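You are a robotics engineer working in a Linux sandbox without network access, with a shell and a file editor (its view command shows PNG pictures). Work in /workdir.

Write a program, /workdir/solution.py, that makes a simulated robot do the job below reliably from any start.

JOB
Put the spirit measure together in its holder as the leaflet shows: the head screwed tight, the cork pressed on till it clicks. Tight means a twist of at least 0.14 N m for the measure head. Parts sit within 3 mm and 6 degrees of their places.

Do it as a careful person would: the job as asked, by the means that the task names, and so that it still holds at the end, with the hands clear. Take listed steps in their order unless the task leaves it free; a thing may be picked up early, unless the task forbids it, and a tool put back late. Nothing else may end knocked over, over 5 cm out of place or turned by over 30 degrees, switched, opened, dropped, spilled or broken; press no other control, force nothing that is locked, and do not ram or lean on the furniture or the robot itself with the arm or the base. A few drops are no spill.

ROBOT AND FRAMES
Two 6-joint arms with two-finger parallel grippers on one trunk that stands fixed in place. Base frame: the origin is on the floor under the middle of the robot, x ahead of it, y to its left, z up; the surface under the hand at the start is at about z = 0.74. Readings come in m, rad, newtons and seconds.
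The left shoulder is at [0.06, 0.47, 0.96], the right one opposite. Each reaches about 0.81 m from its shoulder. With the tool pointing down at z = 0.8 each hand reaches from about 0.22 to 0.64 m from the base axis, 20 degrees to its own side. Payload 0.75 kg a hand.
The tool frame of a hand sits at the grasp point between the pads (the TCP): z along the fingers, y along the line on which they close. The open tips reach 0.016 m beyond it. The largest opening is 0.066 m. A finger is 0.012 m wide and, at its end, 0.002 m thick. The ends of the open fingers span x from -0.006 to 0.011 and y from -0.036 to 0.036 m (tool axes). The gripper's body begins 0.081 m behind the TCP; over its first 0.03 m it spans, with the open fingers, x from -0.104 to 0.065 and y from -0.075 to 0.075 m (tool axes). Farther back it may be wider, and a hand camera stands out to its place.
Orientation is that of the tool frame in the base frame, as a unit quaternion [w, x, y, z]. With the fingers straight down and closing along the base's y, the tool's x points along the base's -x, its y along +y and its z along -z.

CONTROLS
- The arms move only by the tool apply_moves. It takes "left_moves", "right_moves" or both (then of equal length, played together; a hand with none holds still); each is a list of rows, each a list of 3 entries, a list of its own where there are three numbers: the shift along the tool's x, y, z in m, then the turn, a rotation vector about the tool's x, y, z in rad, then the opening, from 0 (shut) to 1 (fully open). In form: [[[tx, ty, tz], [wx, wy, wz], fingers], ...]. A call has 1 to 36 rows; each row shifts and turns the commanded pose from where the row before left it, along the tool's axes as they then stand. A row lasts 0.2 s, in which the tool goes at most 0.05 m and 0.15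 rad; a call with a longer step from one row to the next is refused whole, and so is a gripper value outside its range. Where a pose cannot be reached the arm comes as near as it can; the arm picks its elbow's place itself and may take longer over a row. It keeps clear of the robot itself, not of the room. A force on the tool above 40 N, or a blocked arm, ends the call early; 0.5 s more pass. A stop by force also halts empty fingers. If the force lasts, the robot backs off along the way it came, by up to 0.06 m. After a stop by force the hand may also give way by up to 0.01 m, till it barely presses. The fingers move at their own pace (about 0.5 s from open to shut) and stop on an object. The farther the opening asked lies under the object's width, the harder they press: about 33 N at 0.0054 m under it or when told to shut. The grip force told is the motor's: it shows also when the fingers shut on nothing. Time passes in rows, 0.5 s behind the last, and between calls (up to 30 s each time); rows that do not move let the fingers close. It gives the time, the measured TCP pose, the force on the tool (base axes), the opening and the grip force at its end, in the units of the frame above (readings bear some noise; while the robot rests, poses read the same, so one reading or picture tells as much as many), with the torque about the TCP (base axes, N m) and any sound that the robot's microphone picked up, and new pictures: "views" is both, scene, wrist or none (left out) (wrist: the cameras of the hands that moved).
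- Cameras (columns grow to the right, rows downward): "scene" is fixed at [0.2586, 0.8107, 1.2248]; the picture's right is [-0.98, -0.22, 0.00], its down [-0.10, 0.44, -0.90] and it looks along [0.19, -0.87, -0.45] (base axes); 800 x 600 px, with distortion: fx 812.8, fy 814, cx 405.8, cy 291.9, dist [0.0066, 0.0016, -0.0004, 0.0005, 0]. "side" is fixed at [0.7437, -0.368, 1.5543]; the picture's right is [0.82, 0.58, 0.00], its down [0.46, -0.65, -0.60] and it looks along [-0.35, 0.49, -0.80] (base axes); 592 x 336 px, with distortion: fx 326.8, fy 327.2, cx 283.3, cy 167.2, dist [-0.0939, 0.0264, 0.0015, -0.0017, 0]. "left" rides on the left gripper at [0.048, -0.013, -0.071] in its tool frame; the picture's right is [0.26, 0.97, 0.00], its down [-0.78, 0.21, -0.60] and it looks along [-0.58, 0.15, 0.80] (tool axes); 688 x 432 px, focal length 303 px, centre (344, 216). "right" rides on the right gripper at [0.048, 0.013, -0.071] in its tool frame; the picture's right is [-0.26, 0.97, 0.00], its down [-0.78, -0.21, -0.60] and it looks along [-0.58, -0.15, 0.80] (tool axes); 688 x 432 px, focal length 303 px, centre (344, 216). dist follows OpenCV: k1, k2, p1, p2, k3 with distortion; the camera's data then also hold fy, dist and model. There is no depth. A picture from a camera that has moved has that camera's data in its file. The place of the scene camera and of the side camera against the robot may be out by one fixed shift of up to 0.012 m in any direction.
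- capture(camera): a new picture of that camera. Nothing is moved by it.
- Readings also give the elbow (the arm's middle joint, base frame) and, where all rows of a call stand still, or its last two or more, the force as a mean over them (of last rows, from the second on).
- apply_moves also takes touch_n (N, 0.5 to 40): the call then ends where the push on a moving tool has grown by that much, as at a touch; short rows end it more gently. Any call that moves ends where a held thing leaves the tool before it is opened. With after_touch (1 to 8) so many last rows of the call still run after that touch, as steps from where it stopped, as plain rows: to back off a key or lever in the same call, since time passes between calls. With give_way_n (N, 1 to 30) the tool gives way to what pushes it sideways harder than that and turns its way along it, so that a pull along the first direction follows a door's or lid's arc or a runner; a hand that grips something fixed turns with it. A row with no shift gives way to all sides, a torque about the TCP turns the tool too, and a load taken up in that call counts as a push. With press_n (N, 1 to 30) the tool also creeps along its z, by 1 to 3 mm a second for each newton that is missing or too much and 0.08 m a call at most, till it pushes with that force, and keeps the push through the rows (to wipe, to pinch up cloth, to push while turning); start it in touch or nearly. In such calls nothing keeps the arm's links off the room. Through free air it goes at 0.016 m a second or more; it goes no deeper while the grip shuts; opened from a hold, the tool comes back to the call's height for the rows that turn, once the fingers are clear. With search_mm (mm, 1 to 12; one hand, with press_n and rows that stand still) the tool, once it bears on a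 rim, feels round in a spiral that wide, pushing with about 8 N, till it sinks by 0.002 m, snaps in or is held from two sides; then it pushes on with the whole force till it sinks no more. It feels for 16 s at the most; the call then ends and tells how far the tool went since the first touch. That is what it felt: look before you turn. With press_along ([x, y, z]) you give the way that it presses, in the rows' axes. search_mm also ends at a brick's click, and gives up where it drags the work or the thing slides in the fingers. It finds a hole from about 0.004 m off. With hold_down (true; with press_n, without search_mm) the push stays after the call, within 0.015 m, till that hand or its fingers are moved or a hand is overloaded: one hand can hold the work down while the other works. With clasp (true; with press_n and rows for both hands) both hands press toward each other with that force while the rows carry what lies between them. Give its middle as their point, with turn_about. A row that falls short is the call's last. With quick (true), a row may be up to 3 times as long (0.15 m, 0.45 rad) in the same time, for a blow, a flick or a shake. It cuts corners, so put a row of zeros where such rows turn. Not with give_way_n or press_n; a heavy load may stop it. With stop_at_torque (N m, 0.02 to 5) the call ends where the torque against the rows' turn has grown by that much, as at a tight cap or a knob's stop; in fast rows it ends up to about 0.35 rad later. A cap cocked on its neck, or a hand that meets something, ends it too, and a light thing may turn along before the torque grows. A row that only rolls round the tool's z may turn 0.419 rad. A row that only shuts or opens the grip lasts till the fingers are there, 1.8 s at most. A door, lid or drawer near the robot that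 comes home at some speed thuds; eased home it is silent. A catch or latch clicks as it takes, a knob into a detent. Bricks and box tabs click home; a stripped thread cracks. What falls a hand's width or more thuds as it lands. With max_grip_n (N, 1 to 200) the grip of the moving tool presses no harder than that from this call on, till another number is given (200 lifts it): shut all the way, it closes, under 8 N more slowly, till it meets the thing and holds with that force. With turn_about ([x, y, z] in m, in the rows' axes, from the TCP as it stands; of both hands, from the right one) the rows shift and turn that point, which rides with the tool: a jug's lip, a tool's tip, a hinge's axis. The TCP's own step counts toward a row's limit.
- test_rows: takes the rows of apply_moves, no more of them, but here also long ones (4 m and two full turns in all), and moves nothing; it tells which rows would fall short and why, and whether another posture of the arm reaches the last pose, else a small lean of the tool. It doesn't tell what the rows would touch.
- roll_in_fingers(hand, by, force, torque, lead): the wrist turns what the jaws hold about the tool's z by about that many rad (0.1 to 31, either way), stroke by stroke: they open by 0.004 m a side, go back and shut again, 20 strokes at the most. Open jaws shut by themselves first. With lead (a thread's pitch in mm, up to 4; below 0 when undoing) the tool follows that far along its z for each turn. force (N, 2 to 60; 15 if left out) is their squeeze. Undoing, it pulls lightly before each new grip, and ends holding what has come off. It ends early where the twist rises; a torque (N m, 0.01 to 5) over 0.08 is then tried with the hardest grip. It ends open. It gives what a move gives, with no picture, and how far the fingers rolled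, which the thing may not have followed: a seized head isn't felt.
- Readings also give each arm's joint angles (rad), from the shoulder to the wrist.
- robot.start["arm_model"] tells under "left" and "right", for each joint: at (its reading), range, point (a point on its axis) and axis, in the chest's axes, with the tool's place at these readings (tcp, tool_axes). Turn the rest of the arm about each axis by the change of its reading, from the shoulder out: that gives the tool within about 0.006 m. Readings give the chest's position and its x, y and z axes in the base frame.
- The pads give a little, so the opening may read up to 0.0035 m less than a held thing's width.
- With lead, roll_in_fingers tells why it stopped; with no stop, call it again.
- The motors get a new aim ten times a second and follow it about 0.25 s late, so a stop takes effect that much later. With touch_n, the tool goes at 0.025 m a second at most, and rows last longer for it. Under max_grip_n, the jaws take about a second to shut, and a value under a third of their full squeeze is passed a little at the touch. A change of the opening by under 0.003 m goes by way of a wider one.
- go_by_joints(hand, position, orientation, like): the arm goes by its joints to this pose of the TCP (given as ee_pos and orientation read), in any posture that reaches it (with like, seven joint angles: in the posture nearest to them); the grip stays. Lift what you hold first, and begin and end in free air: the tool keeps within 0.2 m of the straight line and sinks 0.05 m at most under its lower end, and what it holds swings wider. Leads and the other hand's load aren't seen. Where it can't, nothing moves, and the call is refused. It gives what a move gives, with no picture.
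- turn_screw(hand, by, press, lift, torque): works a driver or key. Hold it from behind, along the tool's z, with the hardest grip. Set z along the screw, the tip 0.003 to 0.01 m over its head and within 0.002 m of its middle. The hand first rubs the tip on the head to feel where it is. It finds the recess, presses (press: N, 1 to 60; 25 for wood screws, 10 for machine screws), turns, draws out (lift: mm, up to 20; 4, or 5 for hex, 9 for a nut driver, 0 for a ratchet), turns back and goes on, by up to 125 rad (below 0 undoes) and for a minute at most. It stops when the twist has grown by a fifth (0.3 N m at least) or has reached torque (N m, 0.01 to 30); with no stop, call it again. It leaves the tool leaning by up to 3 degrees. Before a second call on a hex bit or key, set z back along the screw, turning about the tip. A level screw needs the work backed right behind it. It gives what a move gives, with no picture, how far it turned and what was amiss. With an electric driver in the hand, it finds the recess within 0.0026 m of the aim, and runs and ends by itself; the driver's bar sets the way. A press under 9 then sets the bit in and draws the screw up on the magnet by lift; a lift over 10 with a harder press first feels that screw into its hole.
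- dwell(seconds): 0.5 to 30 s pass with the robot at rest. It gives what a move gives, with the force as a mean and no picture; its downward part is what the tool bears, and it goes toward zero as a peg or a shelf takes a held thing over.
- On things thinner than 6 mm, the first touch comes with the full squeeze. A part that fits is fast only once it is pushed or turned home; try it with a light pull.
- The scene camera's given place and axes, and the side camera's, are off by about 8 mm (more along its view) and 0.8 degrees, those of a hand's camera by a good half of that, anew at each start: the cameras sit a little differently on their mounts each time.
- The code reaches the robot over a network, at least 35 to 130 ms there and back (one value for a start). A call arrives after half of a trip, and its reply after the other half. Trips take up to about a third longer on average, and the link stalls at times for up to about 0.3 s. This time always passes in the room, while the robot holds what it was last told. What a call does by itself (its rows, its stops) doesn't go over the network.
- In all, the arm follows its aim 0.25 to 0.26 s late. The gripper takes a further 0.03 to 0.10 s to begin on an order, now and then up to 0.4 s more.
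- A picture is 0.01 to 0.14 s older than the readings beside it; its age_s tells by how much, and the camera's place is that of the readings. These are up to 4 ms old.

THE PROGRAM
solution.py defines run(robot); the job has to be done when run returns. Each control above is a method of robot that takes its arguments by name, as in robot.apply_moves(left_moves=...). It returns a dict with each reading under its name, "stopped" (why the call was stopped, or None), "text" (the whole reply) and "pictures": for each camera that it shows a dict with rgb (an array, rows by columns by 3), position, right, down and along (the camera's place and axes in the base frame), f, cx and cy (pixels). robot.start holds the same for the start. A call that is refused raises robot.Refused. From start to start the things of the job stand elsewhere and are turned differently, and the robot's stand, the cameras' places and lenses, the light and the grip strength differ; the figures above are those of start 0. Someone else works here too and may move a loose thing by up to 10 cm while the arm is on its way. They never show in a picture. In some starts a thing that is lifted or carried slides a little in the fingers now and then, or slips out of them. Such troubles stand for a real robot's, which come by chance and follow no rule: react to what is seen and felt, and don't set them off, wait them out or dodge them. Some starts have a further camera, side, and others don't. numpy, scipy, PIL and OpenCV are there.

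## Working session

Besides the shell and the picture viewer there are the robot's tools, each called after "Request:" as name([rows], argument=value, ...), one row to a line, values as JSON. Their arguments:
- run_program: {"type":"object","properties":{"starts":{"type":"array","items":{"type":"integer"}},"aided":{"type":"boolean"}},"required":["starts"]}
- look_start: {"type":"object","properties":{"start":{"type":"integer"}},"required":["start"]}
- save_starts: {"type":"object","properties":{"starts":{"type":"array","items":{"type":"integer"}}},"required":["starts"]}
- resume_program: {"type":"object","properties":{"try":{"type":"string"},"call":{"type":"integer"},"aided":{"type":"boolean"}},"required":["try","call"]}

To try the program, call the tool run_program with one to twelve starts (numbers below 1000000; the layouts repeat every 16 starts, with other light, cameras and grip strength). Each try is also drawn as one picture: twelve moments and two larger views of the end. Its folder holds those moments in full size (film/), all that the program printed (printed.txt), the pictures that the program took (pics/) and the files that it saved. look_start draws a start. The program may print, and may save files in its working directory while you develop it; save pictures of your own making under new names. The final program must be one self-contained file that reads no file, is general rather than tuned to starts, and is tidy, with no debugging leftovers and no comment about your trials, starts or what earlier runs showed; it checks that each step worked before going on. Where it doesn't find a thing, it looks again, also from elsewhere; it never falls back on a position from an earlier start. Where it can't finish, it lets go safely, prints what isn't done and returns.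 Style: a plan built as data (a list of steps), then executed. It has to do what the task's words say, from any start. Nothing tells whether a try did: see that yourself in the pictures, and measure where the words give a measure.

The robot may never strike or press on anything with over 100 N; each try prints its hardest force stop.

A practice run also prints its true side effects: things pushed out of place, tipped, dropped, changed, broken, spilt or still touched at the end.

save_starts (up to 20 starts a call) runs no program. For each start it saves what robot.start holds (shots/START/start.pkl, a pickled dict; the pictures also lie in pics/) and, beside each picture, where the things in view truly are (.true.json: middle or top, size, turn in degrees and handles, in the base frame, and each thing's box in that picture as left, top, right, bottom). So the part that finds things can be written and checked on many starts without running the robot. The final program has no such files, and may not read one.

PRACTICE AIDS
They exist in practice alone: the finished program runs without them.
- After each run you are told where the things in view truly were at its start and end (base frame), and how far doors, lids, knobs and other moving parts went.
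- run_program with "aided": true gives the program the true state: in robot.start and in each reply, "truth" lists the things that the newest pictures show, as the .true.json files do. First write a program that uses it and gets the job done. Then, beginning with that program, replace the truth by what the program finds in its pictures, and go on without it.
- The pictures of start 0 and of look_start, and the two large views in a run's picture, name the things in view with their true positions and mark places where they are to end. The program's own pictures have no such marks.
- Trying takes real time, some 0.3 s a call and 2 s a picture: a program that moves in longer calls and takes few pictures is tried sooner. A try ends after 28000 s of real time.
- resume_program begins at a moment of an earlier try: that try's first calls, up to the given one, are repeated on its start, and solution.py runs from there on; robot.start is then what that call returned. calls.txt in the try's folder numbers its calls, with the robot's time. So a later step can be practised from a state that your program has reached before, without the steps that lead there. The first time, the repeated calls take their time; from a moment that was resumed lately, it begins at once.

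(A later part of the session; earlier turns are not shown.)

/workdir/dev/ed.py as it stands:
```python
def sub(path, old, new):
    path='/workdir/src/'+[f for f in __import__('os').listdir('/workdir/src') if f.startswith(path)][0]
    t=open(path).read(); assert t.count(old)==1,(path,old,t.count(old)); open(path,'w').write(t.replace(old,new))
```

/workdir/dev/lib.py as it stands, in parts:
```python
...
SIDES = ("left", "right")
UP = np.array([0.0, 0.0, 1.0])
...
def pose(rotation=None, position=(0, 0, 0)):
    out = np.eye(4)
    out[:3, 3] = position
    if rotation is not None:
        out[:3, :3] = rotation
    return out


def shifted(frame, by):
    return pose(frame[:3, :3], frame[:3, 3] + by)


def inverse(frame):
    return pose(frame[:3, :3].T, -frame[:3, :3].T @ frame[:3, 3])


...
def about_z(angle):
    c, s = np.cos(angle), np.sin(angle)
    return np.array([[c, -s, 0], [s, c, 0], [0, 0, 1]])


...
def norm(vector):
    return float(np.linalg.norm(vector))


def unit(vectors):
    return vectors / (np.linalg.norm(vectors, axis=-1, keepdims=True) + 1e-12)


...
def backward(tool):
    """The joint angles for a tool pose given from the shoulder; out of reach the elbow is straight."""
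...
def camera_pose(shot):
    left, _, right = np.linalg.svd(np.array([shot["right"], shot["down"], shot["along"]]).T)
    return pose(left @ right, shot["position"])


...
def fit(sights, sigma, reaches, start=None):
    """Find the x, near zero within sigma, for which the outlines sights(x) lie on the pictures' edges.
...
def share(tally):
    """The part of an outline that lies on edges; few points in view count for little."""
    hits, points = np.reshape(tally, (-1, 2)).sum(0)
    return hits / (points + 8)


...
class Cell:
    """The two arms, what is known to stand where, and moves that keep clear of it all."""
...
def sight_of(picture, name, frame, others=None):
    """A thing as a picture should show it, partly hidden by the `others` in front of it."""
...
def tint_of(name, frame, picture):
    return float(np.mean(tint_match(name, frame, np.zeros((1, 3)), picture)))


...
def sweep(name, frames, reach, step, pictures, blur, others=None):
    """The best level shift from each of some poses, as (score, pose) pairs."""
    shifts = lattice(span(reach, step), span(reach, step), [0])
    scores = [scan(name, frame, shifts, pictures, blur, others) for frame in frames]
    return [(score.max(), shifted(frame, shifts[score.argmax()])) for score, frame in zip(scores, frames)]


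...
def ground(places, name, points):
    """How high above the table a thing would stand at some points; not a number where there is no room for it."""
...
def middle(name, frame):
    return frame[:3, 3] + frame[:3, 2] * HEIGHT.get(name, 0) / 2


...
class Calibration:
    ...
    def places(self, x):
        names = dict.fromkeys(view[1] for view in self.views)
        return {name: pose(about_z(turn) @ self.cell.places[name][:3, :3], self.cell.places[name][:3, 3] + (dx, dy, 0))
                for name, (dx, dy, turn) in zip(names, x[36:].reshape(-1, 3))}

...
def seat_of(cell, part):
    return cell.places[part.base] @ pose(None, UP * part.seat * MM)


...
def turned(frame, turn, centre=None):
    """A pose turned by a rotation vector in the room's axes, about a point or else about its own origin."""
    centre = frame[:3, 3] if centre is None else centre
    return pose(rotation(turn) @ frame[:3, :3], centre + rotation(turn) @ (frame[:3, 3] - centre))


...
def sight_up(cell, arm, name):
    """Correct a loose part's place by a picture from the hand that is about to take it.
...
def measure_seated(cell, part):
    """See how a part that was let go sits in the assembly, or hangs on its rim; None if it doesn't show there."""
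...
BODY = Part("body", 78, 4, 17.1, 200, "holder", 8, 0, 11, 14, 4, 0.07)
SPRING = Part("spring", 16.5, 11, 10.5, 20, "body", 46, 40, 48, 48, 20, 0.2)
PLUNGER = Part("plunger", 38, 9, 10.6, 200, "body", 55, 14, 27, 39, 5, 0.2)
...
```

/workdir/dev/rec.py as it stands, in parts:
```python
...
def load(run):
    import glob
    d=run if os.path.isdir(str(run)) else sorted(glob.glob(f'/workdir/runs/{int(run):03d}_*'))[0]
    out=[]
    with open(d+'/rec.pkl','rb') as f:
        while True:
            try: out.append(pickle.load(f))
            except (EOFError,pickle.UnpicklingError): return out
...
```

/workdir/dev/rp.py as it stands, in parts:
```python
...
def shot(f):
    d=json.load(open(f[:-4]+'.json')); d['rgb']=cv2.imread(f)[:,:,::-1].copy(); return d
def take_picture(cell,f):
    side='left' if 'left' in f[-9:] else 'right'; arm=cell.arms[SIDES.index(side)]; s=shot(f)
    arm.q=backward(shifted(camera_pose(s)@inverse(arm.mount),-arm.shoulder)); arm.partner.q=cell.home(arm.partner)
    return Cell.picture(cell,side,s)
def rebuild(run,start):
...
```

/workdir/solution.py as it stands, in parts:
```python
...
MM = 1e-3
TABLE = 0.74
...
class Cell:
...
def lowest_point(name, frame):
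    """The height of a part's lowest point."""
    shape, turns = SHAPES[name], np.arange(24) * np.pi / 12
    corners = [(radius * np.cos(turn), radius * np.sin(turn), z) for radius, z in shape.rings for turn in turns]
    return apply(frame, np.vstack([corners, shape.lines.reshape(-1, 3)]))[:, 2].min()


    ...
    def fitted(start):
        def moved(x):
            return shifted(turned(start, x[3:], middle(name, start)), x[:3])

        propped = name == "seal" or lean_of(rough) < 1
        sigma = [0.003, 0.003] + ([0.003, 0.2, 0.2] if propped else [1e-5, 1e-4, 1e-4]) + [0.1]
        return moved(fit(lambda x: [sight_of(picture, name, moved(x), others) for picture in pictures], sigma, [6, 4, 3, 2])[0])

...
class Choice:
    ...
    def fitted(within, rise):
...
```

```bash
cd /workdir/dev; export PYTHONPATH=.:$PYTHONPATH; cat > sp5.py <<'E'
from rp import *
import time
start=int(sys.argv[1]); run=f'/workdir/runs/037_start{start}'
cell=rebuild(run,start)
files=[f for f in sorted(glob.glob(run+'/pics/*.png')) if '/000_' not in f and 95<int(f.split('/')[-1][:3])<330]
frame=cell.places['spring']; name='spring'; print(start,frame[:3,3])
for a in cell.arms: a.width=0.0325
n=0
for f in files:
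    d=json.load(open(f[:-4]+'.json'))
    v=middle(name,frame)-np.array(d['position'])
    if norm(v)>0.2 or unit(v)@np.array(d['along'])<0.9: continue
    picture=take_picture(cell,f); n+=1
    print(f[-13:],'dist',round(norm(v),3))
    t=time.time()
    for rise in (-0.008,0,0.008):
        ray=middle(name,frame)-picture.pose[:3,3]
        base=shifted(frame,ray*rise/ray[2]) 
        out=[]
        for within in (0,0.002,0.005,0.012):
            s=max(sweep(name,[base],within,0.001,[picture],2.0,cell.places),key=lambda p:p[0])[1]
            x,_,tally=fit(lambda x:[sight_of(picture,name,shifted(s,x),cell.places)],[0.002,0.002,0.0007],[5,4,3,2])
            out.append((share(tally)*min(1,0.5+tint_of(name,shifted(s,x),picture)),shifted(s,x)))
        sc,fr=max(out,key=lambda p:p[0])
        best=[]
        for turn in np.arange(6)*np.pi/3:
            s=max(sweep('coil',[fr@pose(about_z(turn))],0.003,0.0005,[picture],1.5,cell.places),key=lambda p:p[0])[1] if 0 else fr@pose(about_z(turn))
            x,_,tally=fit(lambda x:[sight_of(picture,'coil',shifted(turned(s,UP*x[3]),x[:3]),cell.places)],[0.002,0.002,0.0007,0.3],[3,2,1.5,1.5])
            best.append(share(tally))
        print('   rise',rise,'outline',round(sc,2),fr[:3,3],'ground',ground(cell.places,name,fr[None,:3,3]),'coil',np.round(best,2))
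    if n>=4: break
E
(timeout 200 python sp5.py 89 > /tmp/o89; timeout 200 python sp5.py 88 >/tmp/o88) & timeout 200 python sp5.py 86 > /tmp/o86; wait; cat /tmp/o89 /tmp/o88 /tmp/o86
```

```text
89 [ 0.382 -0.172  0.74 ]
122_right.png dist 0.16
   rise -0.008 outline 0.51 [ 0.375 -0.153  0.732] ground [0.] coil [0.36 0.42 0.42 0.4  0.38 0.38]
   rise 0 outline 0.51 [ 0.377 -0.165  0.74 ] ground [0.008] coil [0.42 0.41 0.39 0.43 0.43 0.42]
   rise 0.008 outline 0.57 [ 0.378 -0.173  0.748] ground [0.008] coil [0.52 0.52 0.47 0.49 0.41 0.47]
124_right.png dist 0.118
   rise -0.008 outline 0.36 [ 0.376 -0.153  0.732] ground [0.] coil [0.25 0.35 0.32 0.35 0.31 0.32]
   rise 0 outline 0.4 [ 0.377 -0.161  0.74 ] ground [0.008] coil [0.41 0.39 0.35 0.37 0.36 0.41]
   rise 0.008 outline 0.48 [ 0.378 -0.171  0.748] ground [0.008] coil [0.37 0.55 0.5  0.39 0.39 0.44]
88 [0.344 0.069 0.74 ]
/109_left.png dist 0.161
   rise -0.008 outline 0.42 [0.349 0.07  0.732] ground [0.] coil [0.43 0.44 0.46 0.44 0.41 0.4 ]
   rise 0 outline 0.35 [0.344 0.07  0.74 ] ground [0.] coil [0.38 0.42 0.44 0.42 0.42 0.44]
   rise 0.008 outline 0.27 [0.34  0.07  0.748] ground [0.] coil [0.39 0.42 0.39 0.38 0.38 0.37]
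/111_left.png dist 0.122
   rise -0.008 outline 0.36 [0.349 0.069 0.732] ground [0.] coil [0.38 0.4  0.34 0.43 0.39 0.4 ]
   rise 0 outline 0.5 [0.344 0.07  0.74 ] ground [0.] coil [0.45 0.45 0.35 0.46 0.44 0.43]
   rise 0.008 outline 0.23 [0.338 0.071 0.748] ground [0.] coil [0.32 0.37 0.35 0.39 0.4  0.41]
86 [ 0.538 -0.153  0.74 ]
113_right.png dist 0.165
   rise -0.008 outline 0.25 [ 0.545 -0.152  0.732] ground [0.] coil [0.29 0.32 0.3  0.29 0.26 0.27]
   rise 0 outline 0.33 [ 0.539 -0.151  0.74 ] ground [0.] coil [0.31 0.32 0.34 0.31 0.34 0.32]
   rise 0.008 outline 0.23 [ 0.533 -0.15   0.748] ground [0.] coil [0.38 0.31 0.3  0.31 0.37 0.33]
115_right.png dist 0.126
   rise -0.008 outline 0.03 [ 0.544 -0.164  0.732] ground [0.] coil [0.04 0.03 0.03 0.04 0.04 0.04]
   rise 0 outline 0.03 [ 0.537 -0.163  0.74 ] ground [0.] coil [0.04 0.04 0.05 0.04 0.04 0.05]
   rise 0.008 outline 0.03 [ 0.528 -0.156  0.748] ground [0.] coil [0.03 0.04 0.04 0.04 0.04 0.04]
203_right.png dist 0.194
   rise -0.008 outline 0.02 [ 0.554 -0.153  0.732] ground [0.] coil [0.03 0.03 0.03 0.03 0.03 0.03]
   rise 0 outline 0.02 [ 0.543 -0.165  0.74 ] ground [0.] coil [0.03 0.03 0.04 0.03 0.03 0.03]
   rise 0.008 outline 0.03 [ 0.532 -0.164  0.748] ground [0.] coil [0.03 0.03 0.03 0.03 0.03 0.03]
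```

```bash
cd /workdir/dev; export PYTHONPATH=.:$PYTHONPATH; grep -n "def lowest_point" -A6 ../solution.py; grep -l "^def ground" ../src/*; grep -l "^def sight_up" ../src/*; cat ../build.py | head -40; python - <<'E'
from ed import sub
sub('60','''def middle(name, frame):''','''def is_supported(places, name, frame):
    """Whether a part rests at the height of what lies under it."""
    return abs(TABLE + ground(places, name, middle(name, frame)[None])[0] - lowest_point(name, frame)) < 0.004


def middle(name, frame):''')
sub('60','''            best.append((sum(verdict[3] for verdict in verdicts) / (len(verdicts) + 0.3), frame))''',
'''            credit = 0.8 if name == "spring" and not is_supported(others, name, frame) else 1
            best.append((credit * sum(verdict[3] for verdict in verdicts) / (len(verdicts) + 0.3), frame))''')
sub('82','''    The spring's outline is too vague to tell that.
''','''    The spring's outline is too vague for that; it may only be a step higher or lower, at the edge of a plate.
''')
sub('82','''        results += [fitted(0.012, rise * MM) for rise in (-7, -3.5, 3.5, 7)]
''','''        results += [fitted(0.012, rise * MM) for rise in (-7, -3.5, 3.5, 7)]
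    else:
        steps = [fitted(0.016, rise * MM) for rise in (-8, 8)]
        results += [(score + 0.05, place) for score, place in steps if is_supported(cell.places, name, place)]
''')
E
cd ..; cp solution.py /tmp/keep.py; python build.py final; diff solution_037.py solution.py; cp solution.py solution_038.py
```

```text
949:def lowest_point(name, frame):
950-    """The height of a part's lowest point."""
951-    shape, turns = SHAPES[name], np.arange(24) * np.pi / 12
952-    corners = [(radius * np.cos(turn), radius * np.sin(turn), z) for radius, z in shape.rings for turn in turns]
953-    return apply(frame, np.vstack([corners, shape.lines.reshape(-1, 3)]))[:, 2].min()
954-
955-
../src/60_find.py
../src/82_watch.py
import glob,sys,re
parts=[open(f).read().strip('\n') for f in sorted(glob.glob('/workdir/src/*.py'))]
text='\n\n\n'.join(parts)+'\n'
hooks='''

def log(*a,**k): pass
def notes(r): pass
def audit(*a): pass
def keep(*a,**k): pass
'''
open('/workdir/dev/lib.py','w').write(text+hooks)
if len(sys.argv)>1:
    if sys.argv[1]!='final': text=text.replace('    cell = Cell(robot)\n',''); text+='\n\n'+open('/workdir/dev/hooks.py').read()+'\n\n'+open(sys.argv[1]).read()
    else: text=''.join(l for l in text.splitlines(True) if not l.rstrip().endswith('#D'))
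    open('/workdir/solution.py','w').write(text)
print(len(text.split('\n')),'lines')
2143 lines
944a945,949
> def is_supported(places, name, frame):
>     """Whether a part rests at the height of what lies under it."""
>     return abs(TABLE + ground(places, name, middle(name, frame)[None])[0] - lowest_point(name, frame)) < 0.004
> 
> 
1027c1032,1033
<             best.append((sum(verdict[3] for verdict in verdicts) / (len(verdicts) + 0.3), frame))
---
>             credit = 0.8 if name == "spring" and not is_supported(others, name, frame) else 1
>             best.append((credit * sum(verdict[3] for verdict in verdicts) / (len(verdicts) + 0.3), frame))
1437c1443
<     The spring's outline is too vague to tell that.
---
>     The spring's outline is too vague for that; it may only be a step higher or lower, at the edge of a plate.
1455a1462,1464
>     else:
>         steps = [fitted(0.016, rise * MM) for rise in (-8, 8)]
>         results += [(score + 0.05, place) for score, place in steps if is_supported(cell.places, name, place)]
```

Request:
save_starts(starts=[85,87,90,91,92,93,94,95,96,73])

```text
shots/85: start.pkl, pics/000_scene.true.json, pics/000_right.true.json, pics/000_left.true.json, pics/000_side.true.json
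shots/87: start.pkl, pics/000_scene.true.json, pics/000_right.true.json, pics/000_left.true.json, pics/000_side.true.json
shots/90: start.pkl, pics/000_scene.true.json, pics/000_right.true.json, pics/000_left.true.json, pics/000_side.true.json
shots/91: start.pkl, pics/000_scene.true.json, pics/000_right.true.json, pics/000_left.true.json, pics/000_side.true.json
shots/92: start.pkl, pics/000_scene.true.json, pics/000_right.true.json, pics/000_left.true.json, pics/000_side.true.json
shots/93: start.pkl, pics/000_scene.true.json, pics/000_right.true.json, pics/000_left.true.json, pics/000_side.true.json
shots/94: start.pkl, pics/000_scene.true.json, pics/000_right.true.json, pics/000_left.true.json, pics/000_side.true.json
shots/95: start.pkl, pics/000_scene.true.json, pics/000_right.true.json, pics/000_left.true.json, pics/000_side.true.json
shots/96: start.pkl, pics/000_scene.true.json, pics/000_right.true.json, pics/000_left.true.json, pics/000_side.true.json
shots/73: start.pkl, pics/000_scene.true.json, pics/000_right.true.json, pics/000_left.true.json, pics/000_side.true.json
```

```bash
cd /workdir/dev; export PYTHONPATH=.:$PYTHONPATH; cat > sp6.py <<'E'
from rp import *
run='/workdir/runs/037_start89'
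old=rebuild(run,89); os.rename('/tmp/rp_037_start89_check.pkl','/tmp/rp_89_old.pkl')
new=rebuild(run,89)
for tag,cell in (('old',old),('new',new)):
    left,right=cell.arms; right.width=0.0325
    for n in ('122','124'):
        p=take_picture(cell,f'{run}/pics/{n}_right.png')
        cell.picture=lambda side,p=p:p
        before=cell.places['spring'].copy()
        sight_up(cell,right,'spring'); print(tag,n,before[:3,3],cell.places['spring'][:3,3])
        del cell.picture
E
cat > sp7.py <<'E'
from rp import *
for start in map(int,sys.argv[1:]):
    run=f'/workdir/runs/037_start{start}'
    try: cell=rebuild(run,start)
    except Exception as e: print(start,'rebuild failed',repr(e)); continue
    files=[f for f in sorted(glob.glob(run+'/pics/*.png')) if '/000_' not in f]
    num=[int(f.split('/')[-1][:3]) for f in files]
    pairs=[i for i in range(len(files)-3) if 'left' in files[i][-9:] and 'right' in files[i+1][-9:] and num[i+1]==num[i]+1 and num[i+2]>num[i+1]+1 and num[i+3]>num[i+2]+1]
    spring=cell.places['spring'].copy()
    # the spring's close-ups follow the body's check
    i=pairs[0]; side='left' if 'left' in files[i+2][-9:] else 'right'; arm=cell.arms[SIDES.index(side)]; arm.width=0.0325
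    cell.places['body']=seat_of(cell,BODY); cell.built.append('body'); out=[]
    for f in files[i+2:i+4]:
        p=take_picture(cell,f); cell.picture=lambda side,p=p:p
        try: sight_up(cell,arm,'spring'); out.append(cell.places['spring'][:3,3].round(4).tolist())
        except Lost: out.append('lost')
        del cell.picture
    cell.places['spring']=seat_of(cell,SPRING); cell.built.append('spring')
    res=[]
    for i in pairs[2:3]:
        shots={'left':shot(files[i]),'right':shot(files[i+1])}
        for arm in cell.arms:
            arm.q=backward(shifted(camera_pose(shots[arm.side])@inverse(arm.mount),-arm.shoulder)); arm.width=0.05
        cell.picture=lambda side:Cell.picture(cell,side,shots[side])
        fr=measure_seated(cell,PLUNGER); del cell.picture
        res.append((num[i],None if fr is None else ((fr-seat_of(cell,PLUNGER))[:3,3]*1000).round(1).tolist()))
    print(start,'spring',spring[:3,3],out,'pairs',[num[i] for i in pairs],'plunger',res,flush=True)
E
(timeout 100 python sp6.py; timeout 160 python sp7.py 89 85 87 90 91) > /tmp/oa 2>&1 & timeout 230 python sp7.py 88 92 93 94 95 96 86 > /tmp/ob 2>&1; wait; cat /tmp/oa /tmp/ob
```

```text
old 122 [ 0.382 -0.172  0.74 ] [ 0.377 -0.165  0.74 ]
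old 124 [ 0.377 -0.165  0.74 ] [ 0.378 -0.172  0.748]
new 122 [ 0.378 -0.174  0.748] [ 0.378 -0.173  0.748]
new 124 [ 0.378 -0.173  0.748] [ 0.377 -0.173  0.749]
Traceback (most recent call last):
  File "/workdir/dev/sp7.py", line 25, in <module>
    fr=measure_seated(cell,PLUNGER); del cell.picture
  File "/workdir/dev/lib.py", line 1635, in measure_seated
    audit(cell, part.name, frame, cell.robot.last)  #D
                                  ^^^^^^^^^^^^^^^
AttributeError: 'NoneType' object has no attribute 'last'
Traceback (most recent call last):
  File "/workdir/dev/sp7.py", line 25, in <module>
    fr=measure_seated(cell,PLUNGER); del cell.picture
  File "/workdir/dev/lib.py", line 1635, in measure_seated
    audit(cell, part.name, frame, cell.robot.last)  #D
                                  ^^^^^^^^^^^^^^^
AttributeError: 'NoneType' object has no attribute 'last'
```

```bash
cd /workdir/dev; export PYTHONPATH=.:$PYTHONPATH OMP_NUM_THREADS=1 OPENBLAS_NUM_THREADS=1; sed -i "s/    files=\[f for f in sorted/    import types; cell.robot=types.SimpleNamespace(last={})\n    files=[f for f in sorted/" sp7.py; (timeout 170 python sp7.py 89 85 87 90 91 86) > /tmp/oa 2>&1 & timeout 170 python sp7.py 88 92 93 94 95 96 > /tmp/ob 2>&1; wait; cat /tmp/oa /tmp/ob
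```

```text
89 spring [ 0.378 -0.174  0.748] [[0.3777, -0.173, 0.7481], [0.3774, -0.1733, 0.749]] pairs [117, 162, 200, 265, 344] plunger [(200, [-2.6, -2.2, -3.1])]
85 spring [0.571 0.007 0.74 ] [[0.5703, 0.0083, 0.7399], [0.5703, 0.0083, 0.7394]] pairs [114, 157, 214, 267, 313, 351, 498] plunger [(214, [-0.3, 0.8, -0.7])]
87 spring [0.617 0.079 0.74 ] [[0.6181, 0.0794, 0.7399], [0.6182, 0.0798, 0.7399]] pairs [108, 151, 210, 261, 315, 368, 553] plunger [(210, [-0.8, -0.1, -0.9])]
90 spring [ 0.502 -0.059  0.74 ] [[0.5029, -0.0582, 0.7399], [0.5025, -0.0589, 0.7401]] pairs [123, 165, 213, 262, 346, 390, 518] plunger [(213, [-0.4, 0.5, -0.8])]
91 spring [ 0.519 -0.165  0.74 ] [[0.5196, -0.1648, 0.7398], [0.52, -0.1644, 0.7392]] pairs [103, 143, 195, 239, 280, 318, 444] plunger [(195, [0.5, -1.2, -1.4])]
86 spring [ 0.538 -0.153  0.74 ] [[0.5393, -0.1513, 0.74], 'lost'] pairs [108, 196, 239, 323, 361, 403, 559] plunger [(239, [0.1, -0.0, -1.0])]
88 spring [0.344 0.069 0.74 ] [[0.3438, 0.0701, 0.7399], [0.3445, 0.0703, 0.7397]] pairs [104, 142, 195, 368, 411, 458, 602] plunger [(195, [0.9, -0.1, -1.1])]
92 spring [ 0.511 -0.161  0.74 ] [[0.5088, -0.1605, 0.7399], [0.5085, -0.1609, 0.7398]] pairs [123, 165, 207, 283, 330, 367, 500] plunger [(207, [0.2, 1.6, -1.0])]
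93 spring [ 0.658 -0.129  0.74 ] [[0.6567, -0.1306, 0.7401], [0.6565, -0.1308, 0.7396]] pairs [104, 224, 270, 339, 379, 413, 541] plunger [(270, [-1.1, -0.1, -0.7])]
94 spring [ 0.53  -0.106  0.74 ] [[0.5348, -0.1136, 0.74], 'lost'] pairs [191, 229, 275, 319, 364, 413, 526] plunger [(275, [0.1, 0.0, 1.8])]
95 spring [ 0.386 -0.121  0.74 ] [[0.3856, -0.1215, 0.74], [0.3856, -0.1217, 0.74]] pairs [109, 148, 196, 248, 293, 340, 476] plunger [(196, [-0.5, 0.3, -0.5])]
96 spring [0.561 0.083 0.74 ] [[0.5609, 0.0817, 0.7402], [0.5608, 0.0818, 0.7396]] pairs [107, 145, 192, 229, 270, 307, 442] plunger [(192, [-0.2, 0.1, -1.1])]
```

```bash
cd /workdir/dev; export PYTHONPATH=.:$PYTHONPATH OMP_NUM_THREADS=1 OPENBLAS_NUM_THREADS=1; cat > sp8.py <<'E'
from rp import *
import types
from PIL import Image
P={89:200,85:214,87:210,90:213,91:195,86:239,88:195,92:207,93:270,94:275,95:196,96:192}
for start in map(int,sys.argv[1:]):
    run=f'/workdir/runs/037_start{start}'; cell=rebuild(run,start); cell.robot=types.SimpleNamespace(last={})
    cell.places['body']=seat_of(cell,BODY); cell.built.append('body'); cell.places['spring']=seat_of(cell,SPRING); cell.built.append('spring')
    n=P[start]; shots={'left':shot(f'{run}/pics/{n:03d}_left.png'),'right':shot(f'{run}/pics/{n+1:03d}_right.png')}
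    for arm in cell.arms:
        arm.q=backward(shifted(camera_pose(shots[arm.side])@inverse(arm.mount),-arm.shoulder)); arm.width=0.05
    pics=[Cell.picture(cell,s,shots[s]) for s in SIDES]; seat=seat_of(cell,PLUNGER)
    cell.picture=lambda side:pics[SIDES.index(side)]
    o=lib.observe; rec=[]
    lib.observe=lambda *a:(rec.append(o(*a)),rec[-1])[1]
    fr=measure_seated(cell,PLUNGER); lib.observe=o
    print(start,'score',round(rec[0][1],2),'z',round((rec[0][0]-seat)[2,3]*1000,1),'tint at fit',[round(float(tint_of('plunger',shifted(rec[0][0],UP*0.013),p)),2) for p in pics],'at seat',[round(float(tint_of('plunger',shifted(seat,UP*0.013),p)),2) for p in pics],flush=True)
E
timeout 60 python sp8.py 89 85 87 90 91 86 > /tmp/oa 2>&1 & timeout 60 python sp8.py 88 92 93 94 95 96 > /tmp/ob 2>&1; wait; cat /tmp/oa /tmp/ob; cd ..; python - <<'E'
from PIL import Image
ims=[Image.open(f'runs/037_start89/pics/{n}.png').convert('RGB').crop((200,0,500,188)).resize((688,432),Image.LANCZOS) for n in ('200_left','201_right')]
S=Image.new('RGB',(1376,432)); S.paste(ims[0],(0,0)); S.paste(ims[1],(688,0)); S.save('/tmp/p89.png')
E
```

```text
89 score 0.36 z -3.1 tint at fit [0.0, 0.33] at seat [0.0, 0.29]
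85 score 0.35 z -0.7 tint at fit [0.57, 0.35] at seat [0.26, 0.32]
87 score 0.4 z -0.9 tint at fit [0.54, 0.38] at seat [0.6, 0.25]
90 score 0.38 z -0.8 tint at fit [0.38, 0.35] at seat [0.22, 0.27]
91 score 0.38 z -1.4 tint at fit [0.16, 0.27] at seat [0.16, 0.27]
86 score 0.35 z -1.0 tint at fit [0.5, 0.13] at seat [0.61, 0.08]
88 score 0.3 z -1.1 tint at fit [0.34, 0.28] at seat [0.27, 0.33]
92 score 0.48 z -1.0 tint at fit [0.09, 0.09] at seat [0.31, 0.05]
93 score 0.47 z -0.7 tint at fit [0.5, 0.64] at seat [0.19, 0.69]
94 score 0.42 z 1.8 tint at fit [0.52, 0.03] at seat [0.46, 0.04]
95 score 0.46 z -0.5 tint at fit [0.27, 0.27] at seat [0.29, 0.29]
96 score 0.35 z -1.1 tint at fit [0.73, 0.31] at seat [0.6, 0.27]
```

View /tmp/p89.png

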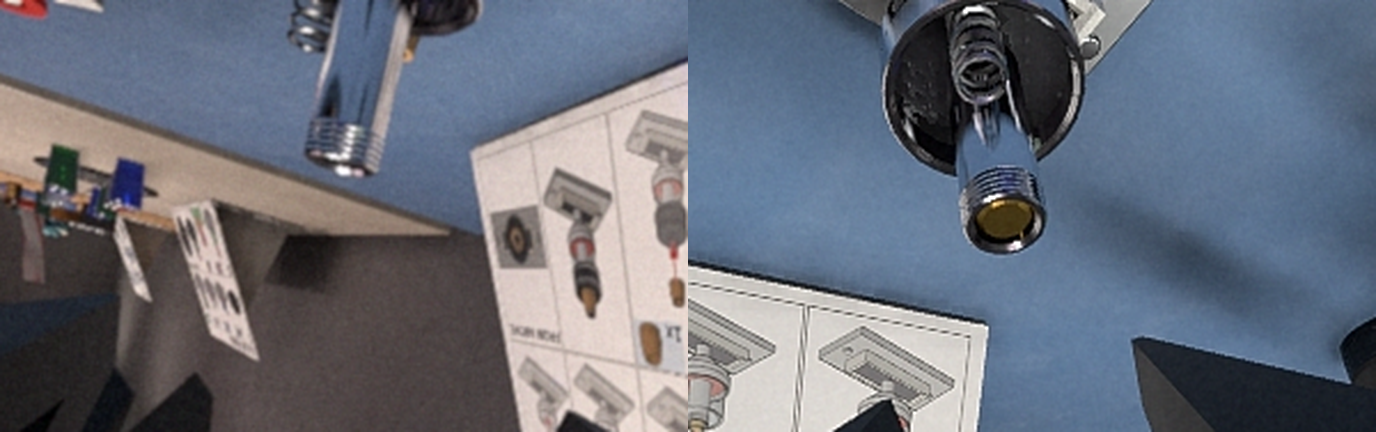

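```bash
cd /workdir/dev; export PYTHONPATH=.:$PYTHONPATH; python - <<'E'
from ed import sub
sub('00','''class BadGrip(Trouble):''','''class BeyondRepair(Exception):
    """Something is amiss that the hands cannot put right."""


class BadGrip(Trouble):''')
sub('85','''def bring(cell, part):''','''def has_sunk(cell, part, frame):
    """Whether this is the plunger, and lower than the spring would hold it."""
    return part is PLUNGER and (frame - seat_of(cell, part))[2, 3] < -2.5 * MM


def bring(cell, part):''')
sub('85','''        if frame is not None:
            break
    return frame
''','''        if frame is not None and not has_sunk(cell, part, frame):
            return frame
    if frame is not None:
        raise BeyondRepair("the plunger has sunk too deep, so the spring is not under it")
    return None
''')
E
cd ..; python build.py final; diff solution_037.py solution.py; cp solution.py solution_038.py; python dev/lint.py | grep -v "unused local"; cd dev; timeout 200 python t11.py 9 2>&1 | tail -14
```

```text
2154 lines
28a29,32
> class BeyondRepair(Exception):
>     """Something is amiss that the hands cannot put right."""
> 
> 
944a949,953
> def is_supported(places, name, frame):
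>     """Whether a part rests at the height of what lies under it."""
>     return abs(TABLE + ground(places, name, middle(name, frame)[None])[0] - lowest_point(name, frame)) < 0.004
> 
> 
1027c1036,1037
<             best.append((sum(verdict[3] for verdict in verdicts) / (len(verdicts) + 0.3), frame))
---
>             credit = 0.8 if name == "spring" and not is_supported(others, name, frame) else 1
>             best.append((credit * sum(verdict[3] for verdict in verdicts) / (len(verdicts) + 0.3), frame))
1437c1447
<     The spring's outline is too vague to tell that.
---
>     The spring's outline is too vague for that; it may only be a step higher or lower, at the edge of a plate.
1455a1466,1468
>     else:
>         steps = [fitted(0.016, rise * MM) for rise in (-8, 8)]
>         results += [(score + 0.05, place) for score, place in steps if is_supported(cell.places, name, place)]
1831a1845,1849
> def has_sunk(cell, part, frame):
>     """Whether this is the plunger, and lower than the spring would hold it."""
>     return part is PLUNGER and (frame - seat_of(cell, part))[2, 3] < -2.5 * MM
> 
> 
1865,1867c1883,1887
<         if frame is not None:
<             break
<     return frame
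---
>         if frame is not None and not has_sunk(cell, part, frame):
>             return frame
>     if frame is not None:
>         raise BeyondRepair("the plunger has sunk too deep, so the spring is not under it")
>     return None
undefined set()
unused {'run', 'finger_edges'}
unread attrs set()
long []
Done: find the holder and the parts.
Done: clear the holder.
Done: stand the body in the holder.
Done: drop the spring in.
Done: put the plunger in.
Done: lay the seal in.
Done: put the chamber on.
Done: put the head on.
Stopped: the cork does not click. Not done: press the cork on.
1224 1890
```

```bash
cd /workdir; grep -n "finger_edges" solution.py; grep -n "finger_edges" solution_037.py; grep -n "PLAN\|screw" dev/t11.py; grep -n "#D\|log(\|audit(\|keep(" solution.py | head; md5sum solution.py
```

```text
618:def finger_edges(sign):
623:FINGER_EDGES = {sign: finger_edges(sign) for sign in (-1, 1)}
614:def finger_edges(sign):
619:FINGER_EDGES = {sign: finger_edges(sign) for sign in (-1, 1)}
23:S.PLAN[0]=(S.PLAN[0][0],survey); S.SHOWN=S.PLAIN=-1; del S.PLAN[8]
881:    return np.exp(-0.5 * (((np.log(colours + 4) @ TINT_AXES - tint) / spread) ** 2).sum(2)).mean(1)
4c511e6078eceff9097729ddadd5f754  solution.py
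```

Request:
run_program(starts=[105,97,98,99,100,101,102,103,104,108,110,121], aided=false)

```text
start 105: the program ran to its end; ended at 959 s after 599 calls; force stops 0; side effects: none; picture: runs/040_start105/film.png
truly, at the start (base frame, m): measure body middle [0.371, 0.145, 0.787], turned 24.0 degrees; measure spring middle [0.372, -0.177, 0.759], turned 157.0 degrees; brass plunger middle [0.538, -0.054, 0.763], turned 91.0 degrees; red seal middle [0.385, -0.262, 0.76], turned -58.0 degrees; clear chamber middle [0.32, 0.312, 0.758], turned 153.0 degrees; measure head middle [0.515, 0.362, 0.765], turned 163.0 degrees; tapered cork middle [0.545, -0.113, 0.752], turned -95.0 degrees; draining board middle [0.353, -0.21, 0.751], turned -58.0 degrees
truly, at the end (base frame, m): measure body middle [0.479, 0.03, 0.795], turned 90.0 degrees; measure spring middle [0.479, 0.031, 0.805], turned -136.0 degrees; brass plunger middle [0.479, 0.031, 0.825], turned 92.0 degrees; red seal middle [0.48, 0.03, 0.796], turned -60.0 degrees; clear chamber middle [0.479, 0.031, 0.817], turned -139.0 degrees; measure head middle [0.479, 0.03, 0.854], turned 80.0 degrees; tapered cork middle [0.479, 0.03, 0.866], turned -115.0 degrees; draining board middle [0.35, -0.21, 0.751], turned -60.0 degrees
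Done: find the holder and the parts.
Done: clear the holder.
Done: stand the body in the holder.
Done: drop the spring in.
Done: put the plunger in.
Taking a new grip: the seal sits badly in the hand.
Done: lay the seal in.
Done: put the chamber on.
Done: put the head on.
Done: screw the head tight.
Done: press the cork on.
The measure is put together.

start 97: the program ran to its end; ended at 795 s after 499 calls; force stops 0; side effects: none; picture: runs/040_start97/film.png
truly, at the start (base frame, m): measure body middle [0.565, 0.283, 0.787], turned 50.0 degrees; measure spring middle [0.614, -0.045, 0.751], turned 178.0 degrees; brass plunger middle [0.486, -0.081, 0.763], turned 76.0 degrees; red seal middle [0.359, -0.185, 0.76], turned -111.0 degrees; clear chamber middle [0.461, 0.096, 0.758], turned -71.0 degrees; measure head middle [0.455, 0.275, 0.765], turned -10.0 degrees; tapered cork middle [0.542, -0.16, 0.752], turned 124.0 degrees; draining board middle [0.381, -0.128, 0.751], turned -111.0 degrees
truly, at the end (base frame, m): measure body middle [0.53, 0.029, 0.795], turned 90.0 degrees; red seal middle [0.53, 0.03, 0.796], turned -154.0 degrees; clear chamber middle [0.53, 0.029, 0.817], turned -111.0 degrees; measure head middle [0.53, 0.029, 0.855], turned 5.0 degrees; tapered cork middle [0.53, 0.029, 0.866], turned 175.0 degrees; draining board middle [0.382, -0.129, 0.751], turned -111.0 degrees
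Done: find the holder and the parts.
Done: clear the holder.
Done: stand the body in the holder.
Done: drop the spring in.
Done: put the plunger in.
Done: lay the seal in.
Done: put the chamber on.
Done: put the head on.
Done: screw the head tight.
Done: press the cork on.
The measure is put together.

start 98: the program ran to its end; ended at 797 s after 506 calls; force stops 0; side effects: none; picture: runs/040_start98/film.png
truly, at the start (base frame, m): measure body middle [0.568, 0.023, 0.787], turned 73.0 degrees; measure spring middle [0.504, -0.106, 0.751], turned -142.0 degrees; brass plunger middle [0.527, -0.163, 0.763], turned 119.0 degrees; red seal middle [0.49, -0.378, 0.76], turned -102.0 degrees; clear chamber middle [0.444, 0.097, 0.758], turned -155.0 degrees; measure head middle [0.523, 0.163, 0.765], turned -102.0 degrees; tapered cork middle [0.376, 0.043, 0.752], turned 144.0 degrees; draining board middle [0.503, -0.317, 0.751], turned -102.0 degrees
truly, at the end (base frame, m): measure body middle [0.479, -0.021, 0.795], turned 90.0 degrees; measure spring middle [0.479, -0.02, 0.805], turned -130.0 degrees; brass plunger middle [0.479, -0.021, 0.825], turned 113.0 degrees; red seal middle [0.479, -0.02, 0.796], turned -122.0 degrees; clear chamber middle [0.479, -0.02, 0.817], turned 147.0 degrees; measure head middle [0.479, -0.021, 0.854], turned 100.0 degrees; tapered cork middle [0.479, -0.021, 0.866], turned 88.0 degrees; draining board middle [0.503, -0.317, 0.751], turned -102.0 degrees
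Done: find the holder and the parts.
Done: clear the holder.
Done: stand the body in the holder.
Done: drop the spring in.
Done: put the plunger in.
Done: lay the seal in.
Done: put the chamber on.
Done: put the head on.
Done: screw the head tight.
Looking again: the cork is not where it should be.
Done: press the cork on.
The measure is put together.

start 99: the program ran to its end; ended at 768 s after 516 calls; force stops 0; side effects: none; picture: runs/040_start99/film.png
truly, at the start (base frame, m): measure body middle [0.432, 0.109, 0.787], turned -108.0 degrees; measure spring middle [0.538, -0.068, 0.751], turned 67.0 degrees; brass plunger middle [0.438, -0.173, 0.763], turned -84.0 degrees; red seal middle [0.623, -0.265, 0.76], turned -86.0 degrees; clear chamber middle [0.479, 0.424, 0.758], turned -39.0 degrees; measure head middle [0.64, 0.358, 0.765], turned -75.0 degrees; tapered cork middle [0.419, -0.071, 0.752], turned -63.0 degrees
truly, at the end (base frame, m): measure body middle [0.529, 0.03, 0.795], turned -90.0 degrees; brass plunger middle [0.53, 0.03, 0.825], turned -48.0 degrees; red seal middle [0.53, 0.03, 0.796], turned -120.0 degrees; clear chamber middle [0.529, 0.031, 0.817], turned -140.0 degrees; measure head middle [0.529, 0.03, 0.854], turned 117.0 degrees; tapered cork middle [0.529, 0.03, 0.866], turned -2.0 degrees
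Done: find the holder and the parts.
Done: clear the holder.
Done: stand the body in the holder.
Done: drop the spring in.
Done: put the plunger in.
Done: lay the seal in.
Done: put the chamber on.
Done: put the head on.
Done: screw the head tight.
Done: press the cork on.
The measure is put together.

start 100: the program ran to its end; ended at 711 s after 461 calls; force stops 0; side effects: none; picture: runs/040_start100/film.png
truly, at the start (base frame, m): measure body middle [0.549, -0.067, 0.787], turned -37.0 degrees; measure spring middle [0.51, 0.059, 0.751], turned -137.0 degrees; brass plunger middle [0.354, -0.214, 0.763], turned -65.0 degrees; red seal middle [0.508, -0.349, 0.76], turned -92.0 degrees; clear chamber middle [0.486, 0.107, 0.758], turned 1.0 degrees; measure head middle [0.335, 0.032, 0.765], turned -39.0 degrees; tapered cork middle [0.411, -0.201, 0.752], turned 139.0 degrees; draining board middle [0.51, -0.287, 0.751], turned -92.0 degrees
truly, at the end (base frame, m): measure body middle [0.48, -0.07, 0.795], turned -90.0 degrees; measure spring middle [0.48, -0.07, 0.805], turned 162.0 degrees; brass plunger middle [0.48, -0.069, 0.825], turned 5.0 degrees; red seal middle [0.479, -0.069, 0.796], turned -114.0 degrees; clear chamber middle [0.479, -0.069, 0.817], turned 19.0 degrees; measure head middle [0.48, -0.07, 0.854], turned -130.0 degrees; tapered cork middle [0.48, -0.07, 0.866], turned -159.0 degrees; draining board middle [0.51, -0.287, 0.751], turned -92.0 degrees
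Done: find the holder and the parts.
Done: clear the holder.
Done: stand the body in the holder.
Done: drop the spring in.
Done: put the plunger in.
Done: lay the seal in.
Looking again: the chamber is not where it should be.
Done: put the chamber on.
Done: put the head on.
Done: screw the head tight.
Done: press the cork on.
The measure is put together.

start 101: the program ran to its end; ended at 782 s after 466 calls; force stops 0; side effects: none; picture: runs/040_start101/film.png
truly, at the start (base frame, m): measure body middle [0.449, 0.067, 0.787], turned -54.0 degrees; measure spring middle [0.572, 0.006, 0.751], turned 118.0 degrees; brass plunger middle [0.359, -0.032, 0.763], turned -55.0 degrees; red seal middle [0.511, -0.34, 0.76], turned -90.0 degrees; clear chamber middle [0.564, 0.211, 0.758], turned 97.0 degrees; measure head middle [0.552, -0.099, 0.765], turned -52.0 degrees; tapered cork middle [0.374, -0.133, 0.752], turned 137.0 degrees; leaflet middle [0.723, 0.088, 0.873], turned -92.0 degrees; draining board middle [0.511, -0.278, 0.751], turned -90.0 degrees
truly, at the end (base frame, m): measure body middle [0.48, -0.02, 0.795], turned -91.0 degrees; measure spring middle [0.481, -0.021, 0.805], turned 112.0 degrees; brass plunger middle [0.481, -0.02, 0.825], turned -21.0 degrees; red seal middle [0.48, -0.021, 0.796], turned -115.0 degrees; clear chamber middle [0.48, -0.021, 0.817], turned 35.0 degrees; measure head middle [0.48, -0.02, 0.854], turned -171.0 degrees; tapered cork middle [0.48, -0.02, 0.866], turned 77.0 degrees; draining board middle [0.512, -0.278, 0.751], turned -90.0 degrees
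Done: find the holder and the parts.
Done: clear the holder.
Done: stand the body in the holder.
Done: drop the spring in.
Done: put the plunger in.
Done: lay the seal in.
Done: put the chamber on.
Done: put the head on.
Done: screw the head tight.
Done: press the cork on.
The measure is put together.

start 102: the program ran to its end; ended at 935 s after 615 calls; force stops 0; side effects: none; picture: runs/040_start102/film.png
truly, at the start (base frame, m): measure body middle [0.449, 0.253, 0.787], turned -38.0 degrees; measure spring middle [0.547, -0.142, 0.751], turned -3.0 degrees; brass plunger middle [0.471, -0.157, 0.763], turned -91.0 degrees; red seal middle [0.377, -0.226, 0.76], turned -89.0 degrees; clear chamber middle [0.303, 0.133, 0.758], turned 9.0 degrees; measure head middle [0.415, 0.08, 0.765], turned 4.0 degrees; tapered cork middle [0.525, -0.227, 0.752], turned 90.0 degrees; draining board middle [0.376, -0.164, 0.751], turned -89.0 degrees
truly, at the end (base frame, m): measure body middle [0.479, -0.021, 0.795], turned -90.0 degrees; measure spring middle [0.479, -0.02, 0.805], turned 44.0 degrees; brass plunger middle [0.479, -0.021, 0.825], turned -24.0 degrees; red seal middle [0.479, -0.021, 0.796], turned -20.0 degrees; clear chamber middle [0.479, -0.021, 0.817], turned 87.0 degrees; measure head middle [0.479, -0.021, 0.854], turned -148.0 degrees; tapered cork middle [0.479, -0.021, 0.866], turned 62.0 degrees; draining board middle [0.374, -0.165, 0.751], turned -90.0 degrees
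Done: find the holder and the parts.
Done: clear the holder.
Done: stand the body in the holder.
Done: drop the spring in.
Done: put the plunger in.
Done: lay the seal in.
Done: put the chamber on.
Done: put the head on.
Done: screw the head tight.
Done: press the cork on.
The measure is put together.

start 103: the program ran to its end; ended at 751 s after 475 calls; force stops 0; side effects: none; picture: runs/040_start103/film.png
truly, at the start (base frame, m): measure body middle [0.588, 0.241, 0.787], turned -169.0 degrees; measure spring middle [0.615, 0.086, 0.751], turned -48.0 degrees; brass plunger middle [0.502, -0.272, 0.763], turned 57.0 degrees; red seal middle [0.451, -0.167, 0.76], turned -99.0 degrees; clear chamber middle [0.362, 0.137, 0.758], turned -48.0 degrees; measure head middle [0.664, 0.353, 0.765], turned -145.0 degrees; tapered cork middle [0.576, -0.177, 0.752], turned -10.0 degrees; draining board middle [0.461, -0.106, 0.751], turned -99.0 degrees
truly, at the end (base frame, m): measure body middle [0.48, 0.079, 0.795], turned 90.0 degrees; measure spring middle [0.48, 0.08, 0.805], turned -97.0 degrees; brass plunger middle [0.48, 0.08, 0.825], turned 48.0 degrees; red seal middle [0.48, 0.079, 0.796], turned -143.0 degrees; clear chamber middle [0.48, 0.079, 0.817], turned 1.0 degrees; measure head middle [0.48, 0.079, 0.854], turned 56.0 degrees; tapered cork middle [0.48, 0.079, 0.866], turned -34.0 degrees
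Done: find the holder and the parts.
Done: clear the holder.
Done: stand the body in the holder.
Looking again: the spring is not where it should be.
Done: drop the spring in.
Done: put the plunger in.
Done: lay the seal in.
Done: put the chamber on.
Done: put the head on.
Done: screw the head tight.
Done: press the cork on.
The measure is put together.

start 104: the program ran to its end; ended at 913 s after 581 calls; force stops 0; side effects: none; picture: runs/040_start104/film.png
truly, at the start (base frame, m): measure body middle [0.357, 0.141, 0.787], turned -117.0 degrees; measure spring middle [0.346, 0.073, 0.751], turned -11.0 degrees; brass plunger middle [0.586, 0.021, 0.763], turned -2.0 degrees; red seal middle [0.374, -0.207, 0.76], turned -72.0 degrees; clear chamber middle [0.344, 0.287, 0.758], turned -179.0 degrees; measure head middle [0.461, 0.415, 0.765], turned -81.0 degrees; tapered cork middle [0.55, -0.188, 0.752], turned -112.0 degrees; draining board middle [0.355, -0.148, 0.751], turned -72.0 degrees
truly, at the end (base frame, m): measure body middle [0.48, 0.08, 0.795], turned -91.0 degrees; brass plunger middle [0.48, 0.079, 0.825], turned 23.0 degrees; red seal middle [0.48, 0.081, 0.796], turned -124.0 degrees; clear chamber middle [0.48, 0.08, 0.817], turned -119.0 degrees; measure head middle [0.48, 0.08, 0.854], turned 79.0 degrees; tapered cork middle [0.48, 0.08, 0.866], turned -43.0 degrees; draining board middle [0.354, -0.148, 0.751], turned -72.0 degrees
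Done: find the holder and the parts.
Done: clear the holder.
Done: stand the body in the holder.
Done: drop the spring in.
Done: put the plunger in.
Done: lay the seal in.
Looking again: the chamber is not where it should be.
Done: put the chamber on.
Done: put the head on.
Done: screw the head tight.
Done: press the cork on.
The measure is put together.

start 108: the program ran to its end; ended at 731 s after 465 calls; force stops 0; side effects: none; picture: runs/040_start108/film.png
truly, at the start (base frame, m): measure body middle [0.386, 0.111, 0.787], turned -124.0 degrees; measure spring middle [0.512, -0.16, 0.751], turned -165.0 degrees; brass plunger middle [0.504, -0.235, 0.771], turned 177.0 degrees; red seal middle [0.479, -0.348, 0.76], turned -87.0 degrees; clear chamber middle [0.507, 0.254, 0.758], turned 104.0 degrees; measure head middle [0.602, 0.233, 0.765], turned -13.0 degrees; tapered cork middle [0.532, 0.038, 0.752], turned -152.0 degrees; draining board middle [0.475, -0.286, 0.751], turned -87.0 degrees
truly, at the end (base frame, m): measure body middle [0.53, -0.069, 0.795], turned -91.0 degrees; measure spring middle [0.529, -0.07, 0.805], turned 166.0 degrees; brass plunger middle [0.529, -0.069, 0.825], turned -135.0 degrees; red seal middle [0.529, -0.069, 0.796], turned -125.0 degrees; clear chamber middle [0.529, -0.069, 0.817], turned 137.0 degrees; measure head middle [0.53, -0.069, 0.854], turned -104.0 degrees; tapered cork middle [0.53, -0.069, 0.866], turned -108.0 degrees; draining board middle [0.474, -0.286, 0.751], turned -88.0 degrees
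Done: find the holder and the parts.
Done: clear the holder.
Done: stand the body in the holder.
Done: drop the spring in.
Done: put the plunger in.
Done: lay the seal in.
Done: put the chamber on.
Done: put the head on.
Done: screw the head tight.
Done: press the cork on.
The measure is put together.

start 110: the program ran to its end; ended at 761 s after 497 calls; force stops 0; side effects: none; picture: runs/040_start110/film.png
truly, at the start (base frame, m): measure body middle [0.567, -0.02, 0.787], turned -153.0 degrees; measure spring middle [0.535, -0.107, 0.751], turned -6.0 degrees; brass plunger middle [0.477, -0.124, 0.771], turned -176.0 degrees; red seal middle [0.532, -0.388, 0.76], turned -102.0 degrees; clear chamber middle [0.436, 0.139, 0.758], turned 10.0 degrees; measure head middle [0.684, 0.147, 0.765], turned -65.0 degrees; tapered cork middle [0.616, -0.142, 0.752], turned 104.0 degrees; draining board middle [0.545, -0.327, 0.751], turned -102.0 degrees; leaflet middle [0.77, -0.124, 0.873], turned -83.0 degrees
truly, at the end (base frame, m): measure body middle [0.48, -0.12, 0.795], turned -91.0 degrees; measure spring middle [0.48, -0.121, 0.805], turned 56.0 degrees; brass plunger middle [0.48, -0.119, 0.825], turned 177.0 degrees; red seal middle [0.48, -0.12, 0.796], turned -122.0 degrees; clear chamber middle [0.48, -0.12, 0.817], turned 57.0 degrees; measure head middle [0.48, -0.12, 0.854], turned 135.0 degrees; tapered cork middle [0.48, -0.12, 0.866], turned 46.0 degrees; draining board middle [0.545, -0.327, 0.751], turned -102.0 degrees
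Done: find the holder and the parts.
Done: clear the holder.
Done: stand the body in the holder.
Done: drop the spring in.
Done: put the plunger in.
Done: lay the seal in.
Done: put the chamber on.
Done: put the head on.
Done: screw the head tight.
Done: press the cork on.
The measure is put together.

start 121: the program ran to its end; ended at 791 s after 510 calls; force stops 0; side effects: none; picture: runs/040_start121/film.png
truly, at the start (base frame, m): measure body middle [0.371, 0.145, 0.787], turned 24.0 degrees; measure spring middle [0.372, -0.177, 0.759], turned 157.0 degrees; brass plunger middle [0.538, -0.054, 0.763], turned 91.0 degrees; red seal middle [0.385, -0.262, 0.76], turned -58.0 degrees; clear chamber middle [0.32, 0.312, 0.758], turned 153.0 degrees; measure head middle [0.515, 0.362, 0.765], turned 163.0 degrees; tapered cork middle [0.545, -0.113, 0.752], turned -95.0 degrees; draining board middle [0.353, -0.21, 0.751], turned -58.0 degrees
truly, at the end (base frame, m): measure body middle [0.479, 0.03, 0.795], turned 90.0 degrees; measure spring middle [0.48, 0.029, 0.805], turned -178.0 degrees; brass plunger middle [0.48, 0.031, 0.825], turned 89.0 degrees; red seal middle [0.48, 0.03, 0.796], turned -88.0 degrees; clear chamber middle [0.48, 0.03, 0.817], turned -159.0 degrees; measure head middle [0.479, 0.03, 0.854], turned -26.0 degrees; tapered cork middle [0.479, 0.03, 0.866], turned -114.0 degrees; draining board middle [0.349, -0.21, 0.751], turned -60.0 degrees
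Done: find the holder and the parts.
Done: clear the holder.
Done: stand the body in the holder.
Done: drop the spring in.
Done: put the plunger in.
Done: lay the seal in.
Done: put the chamber on.
Done: put the head on.
Done: screw the head tight.
Done: press the cork on.
The measure is put together.
```

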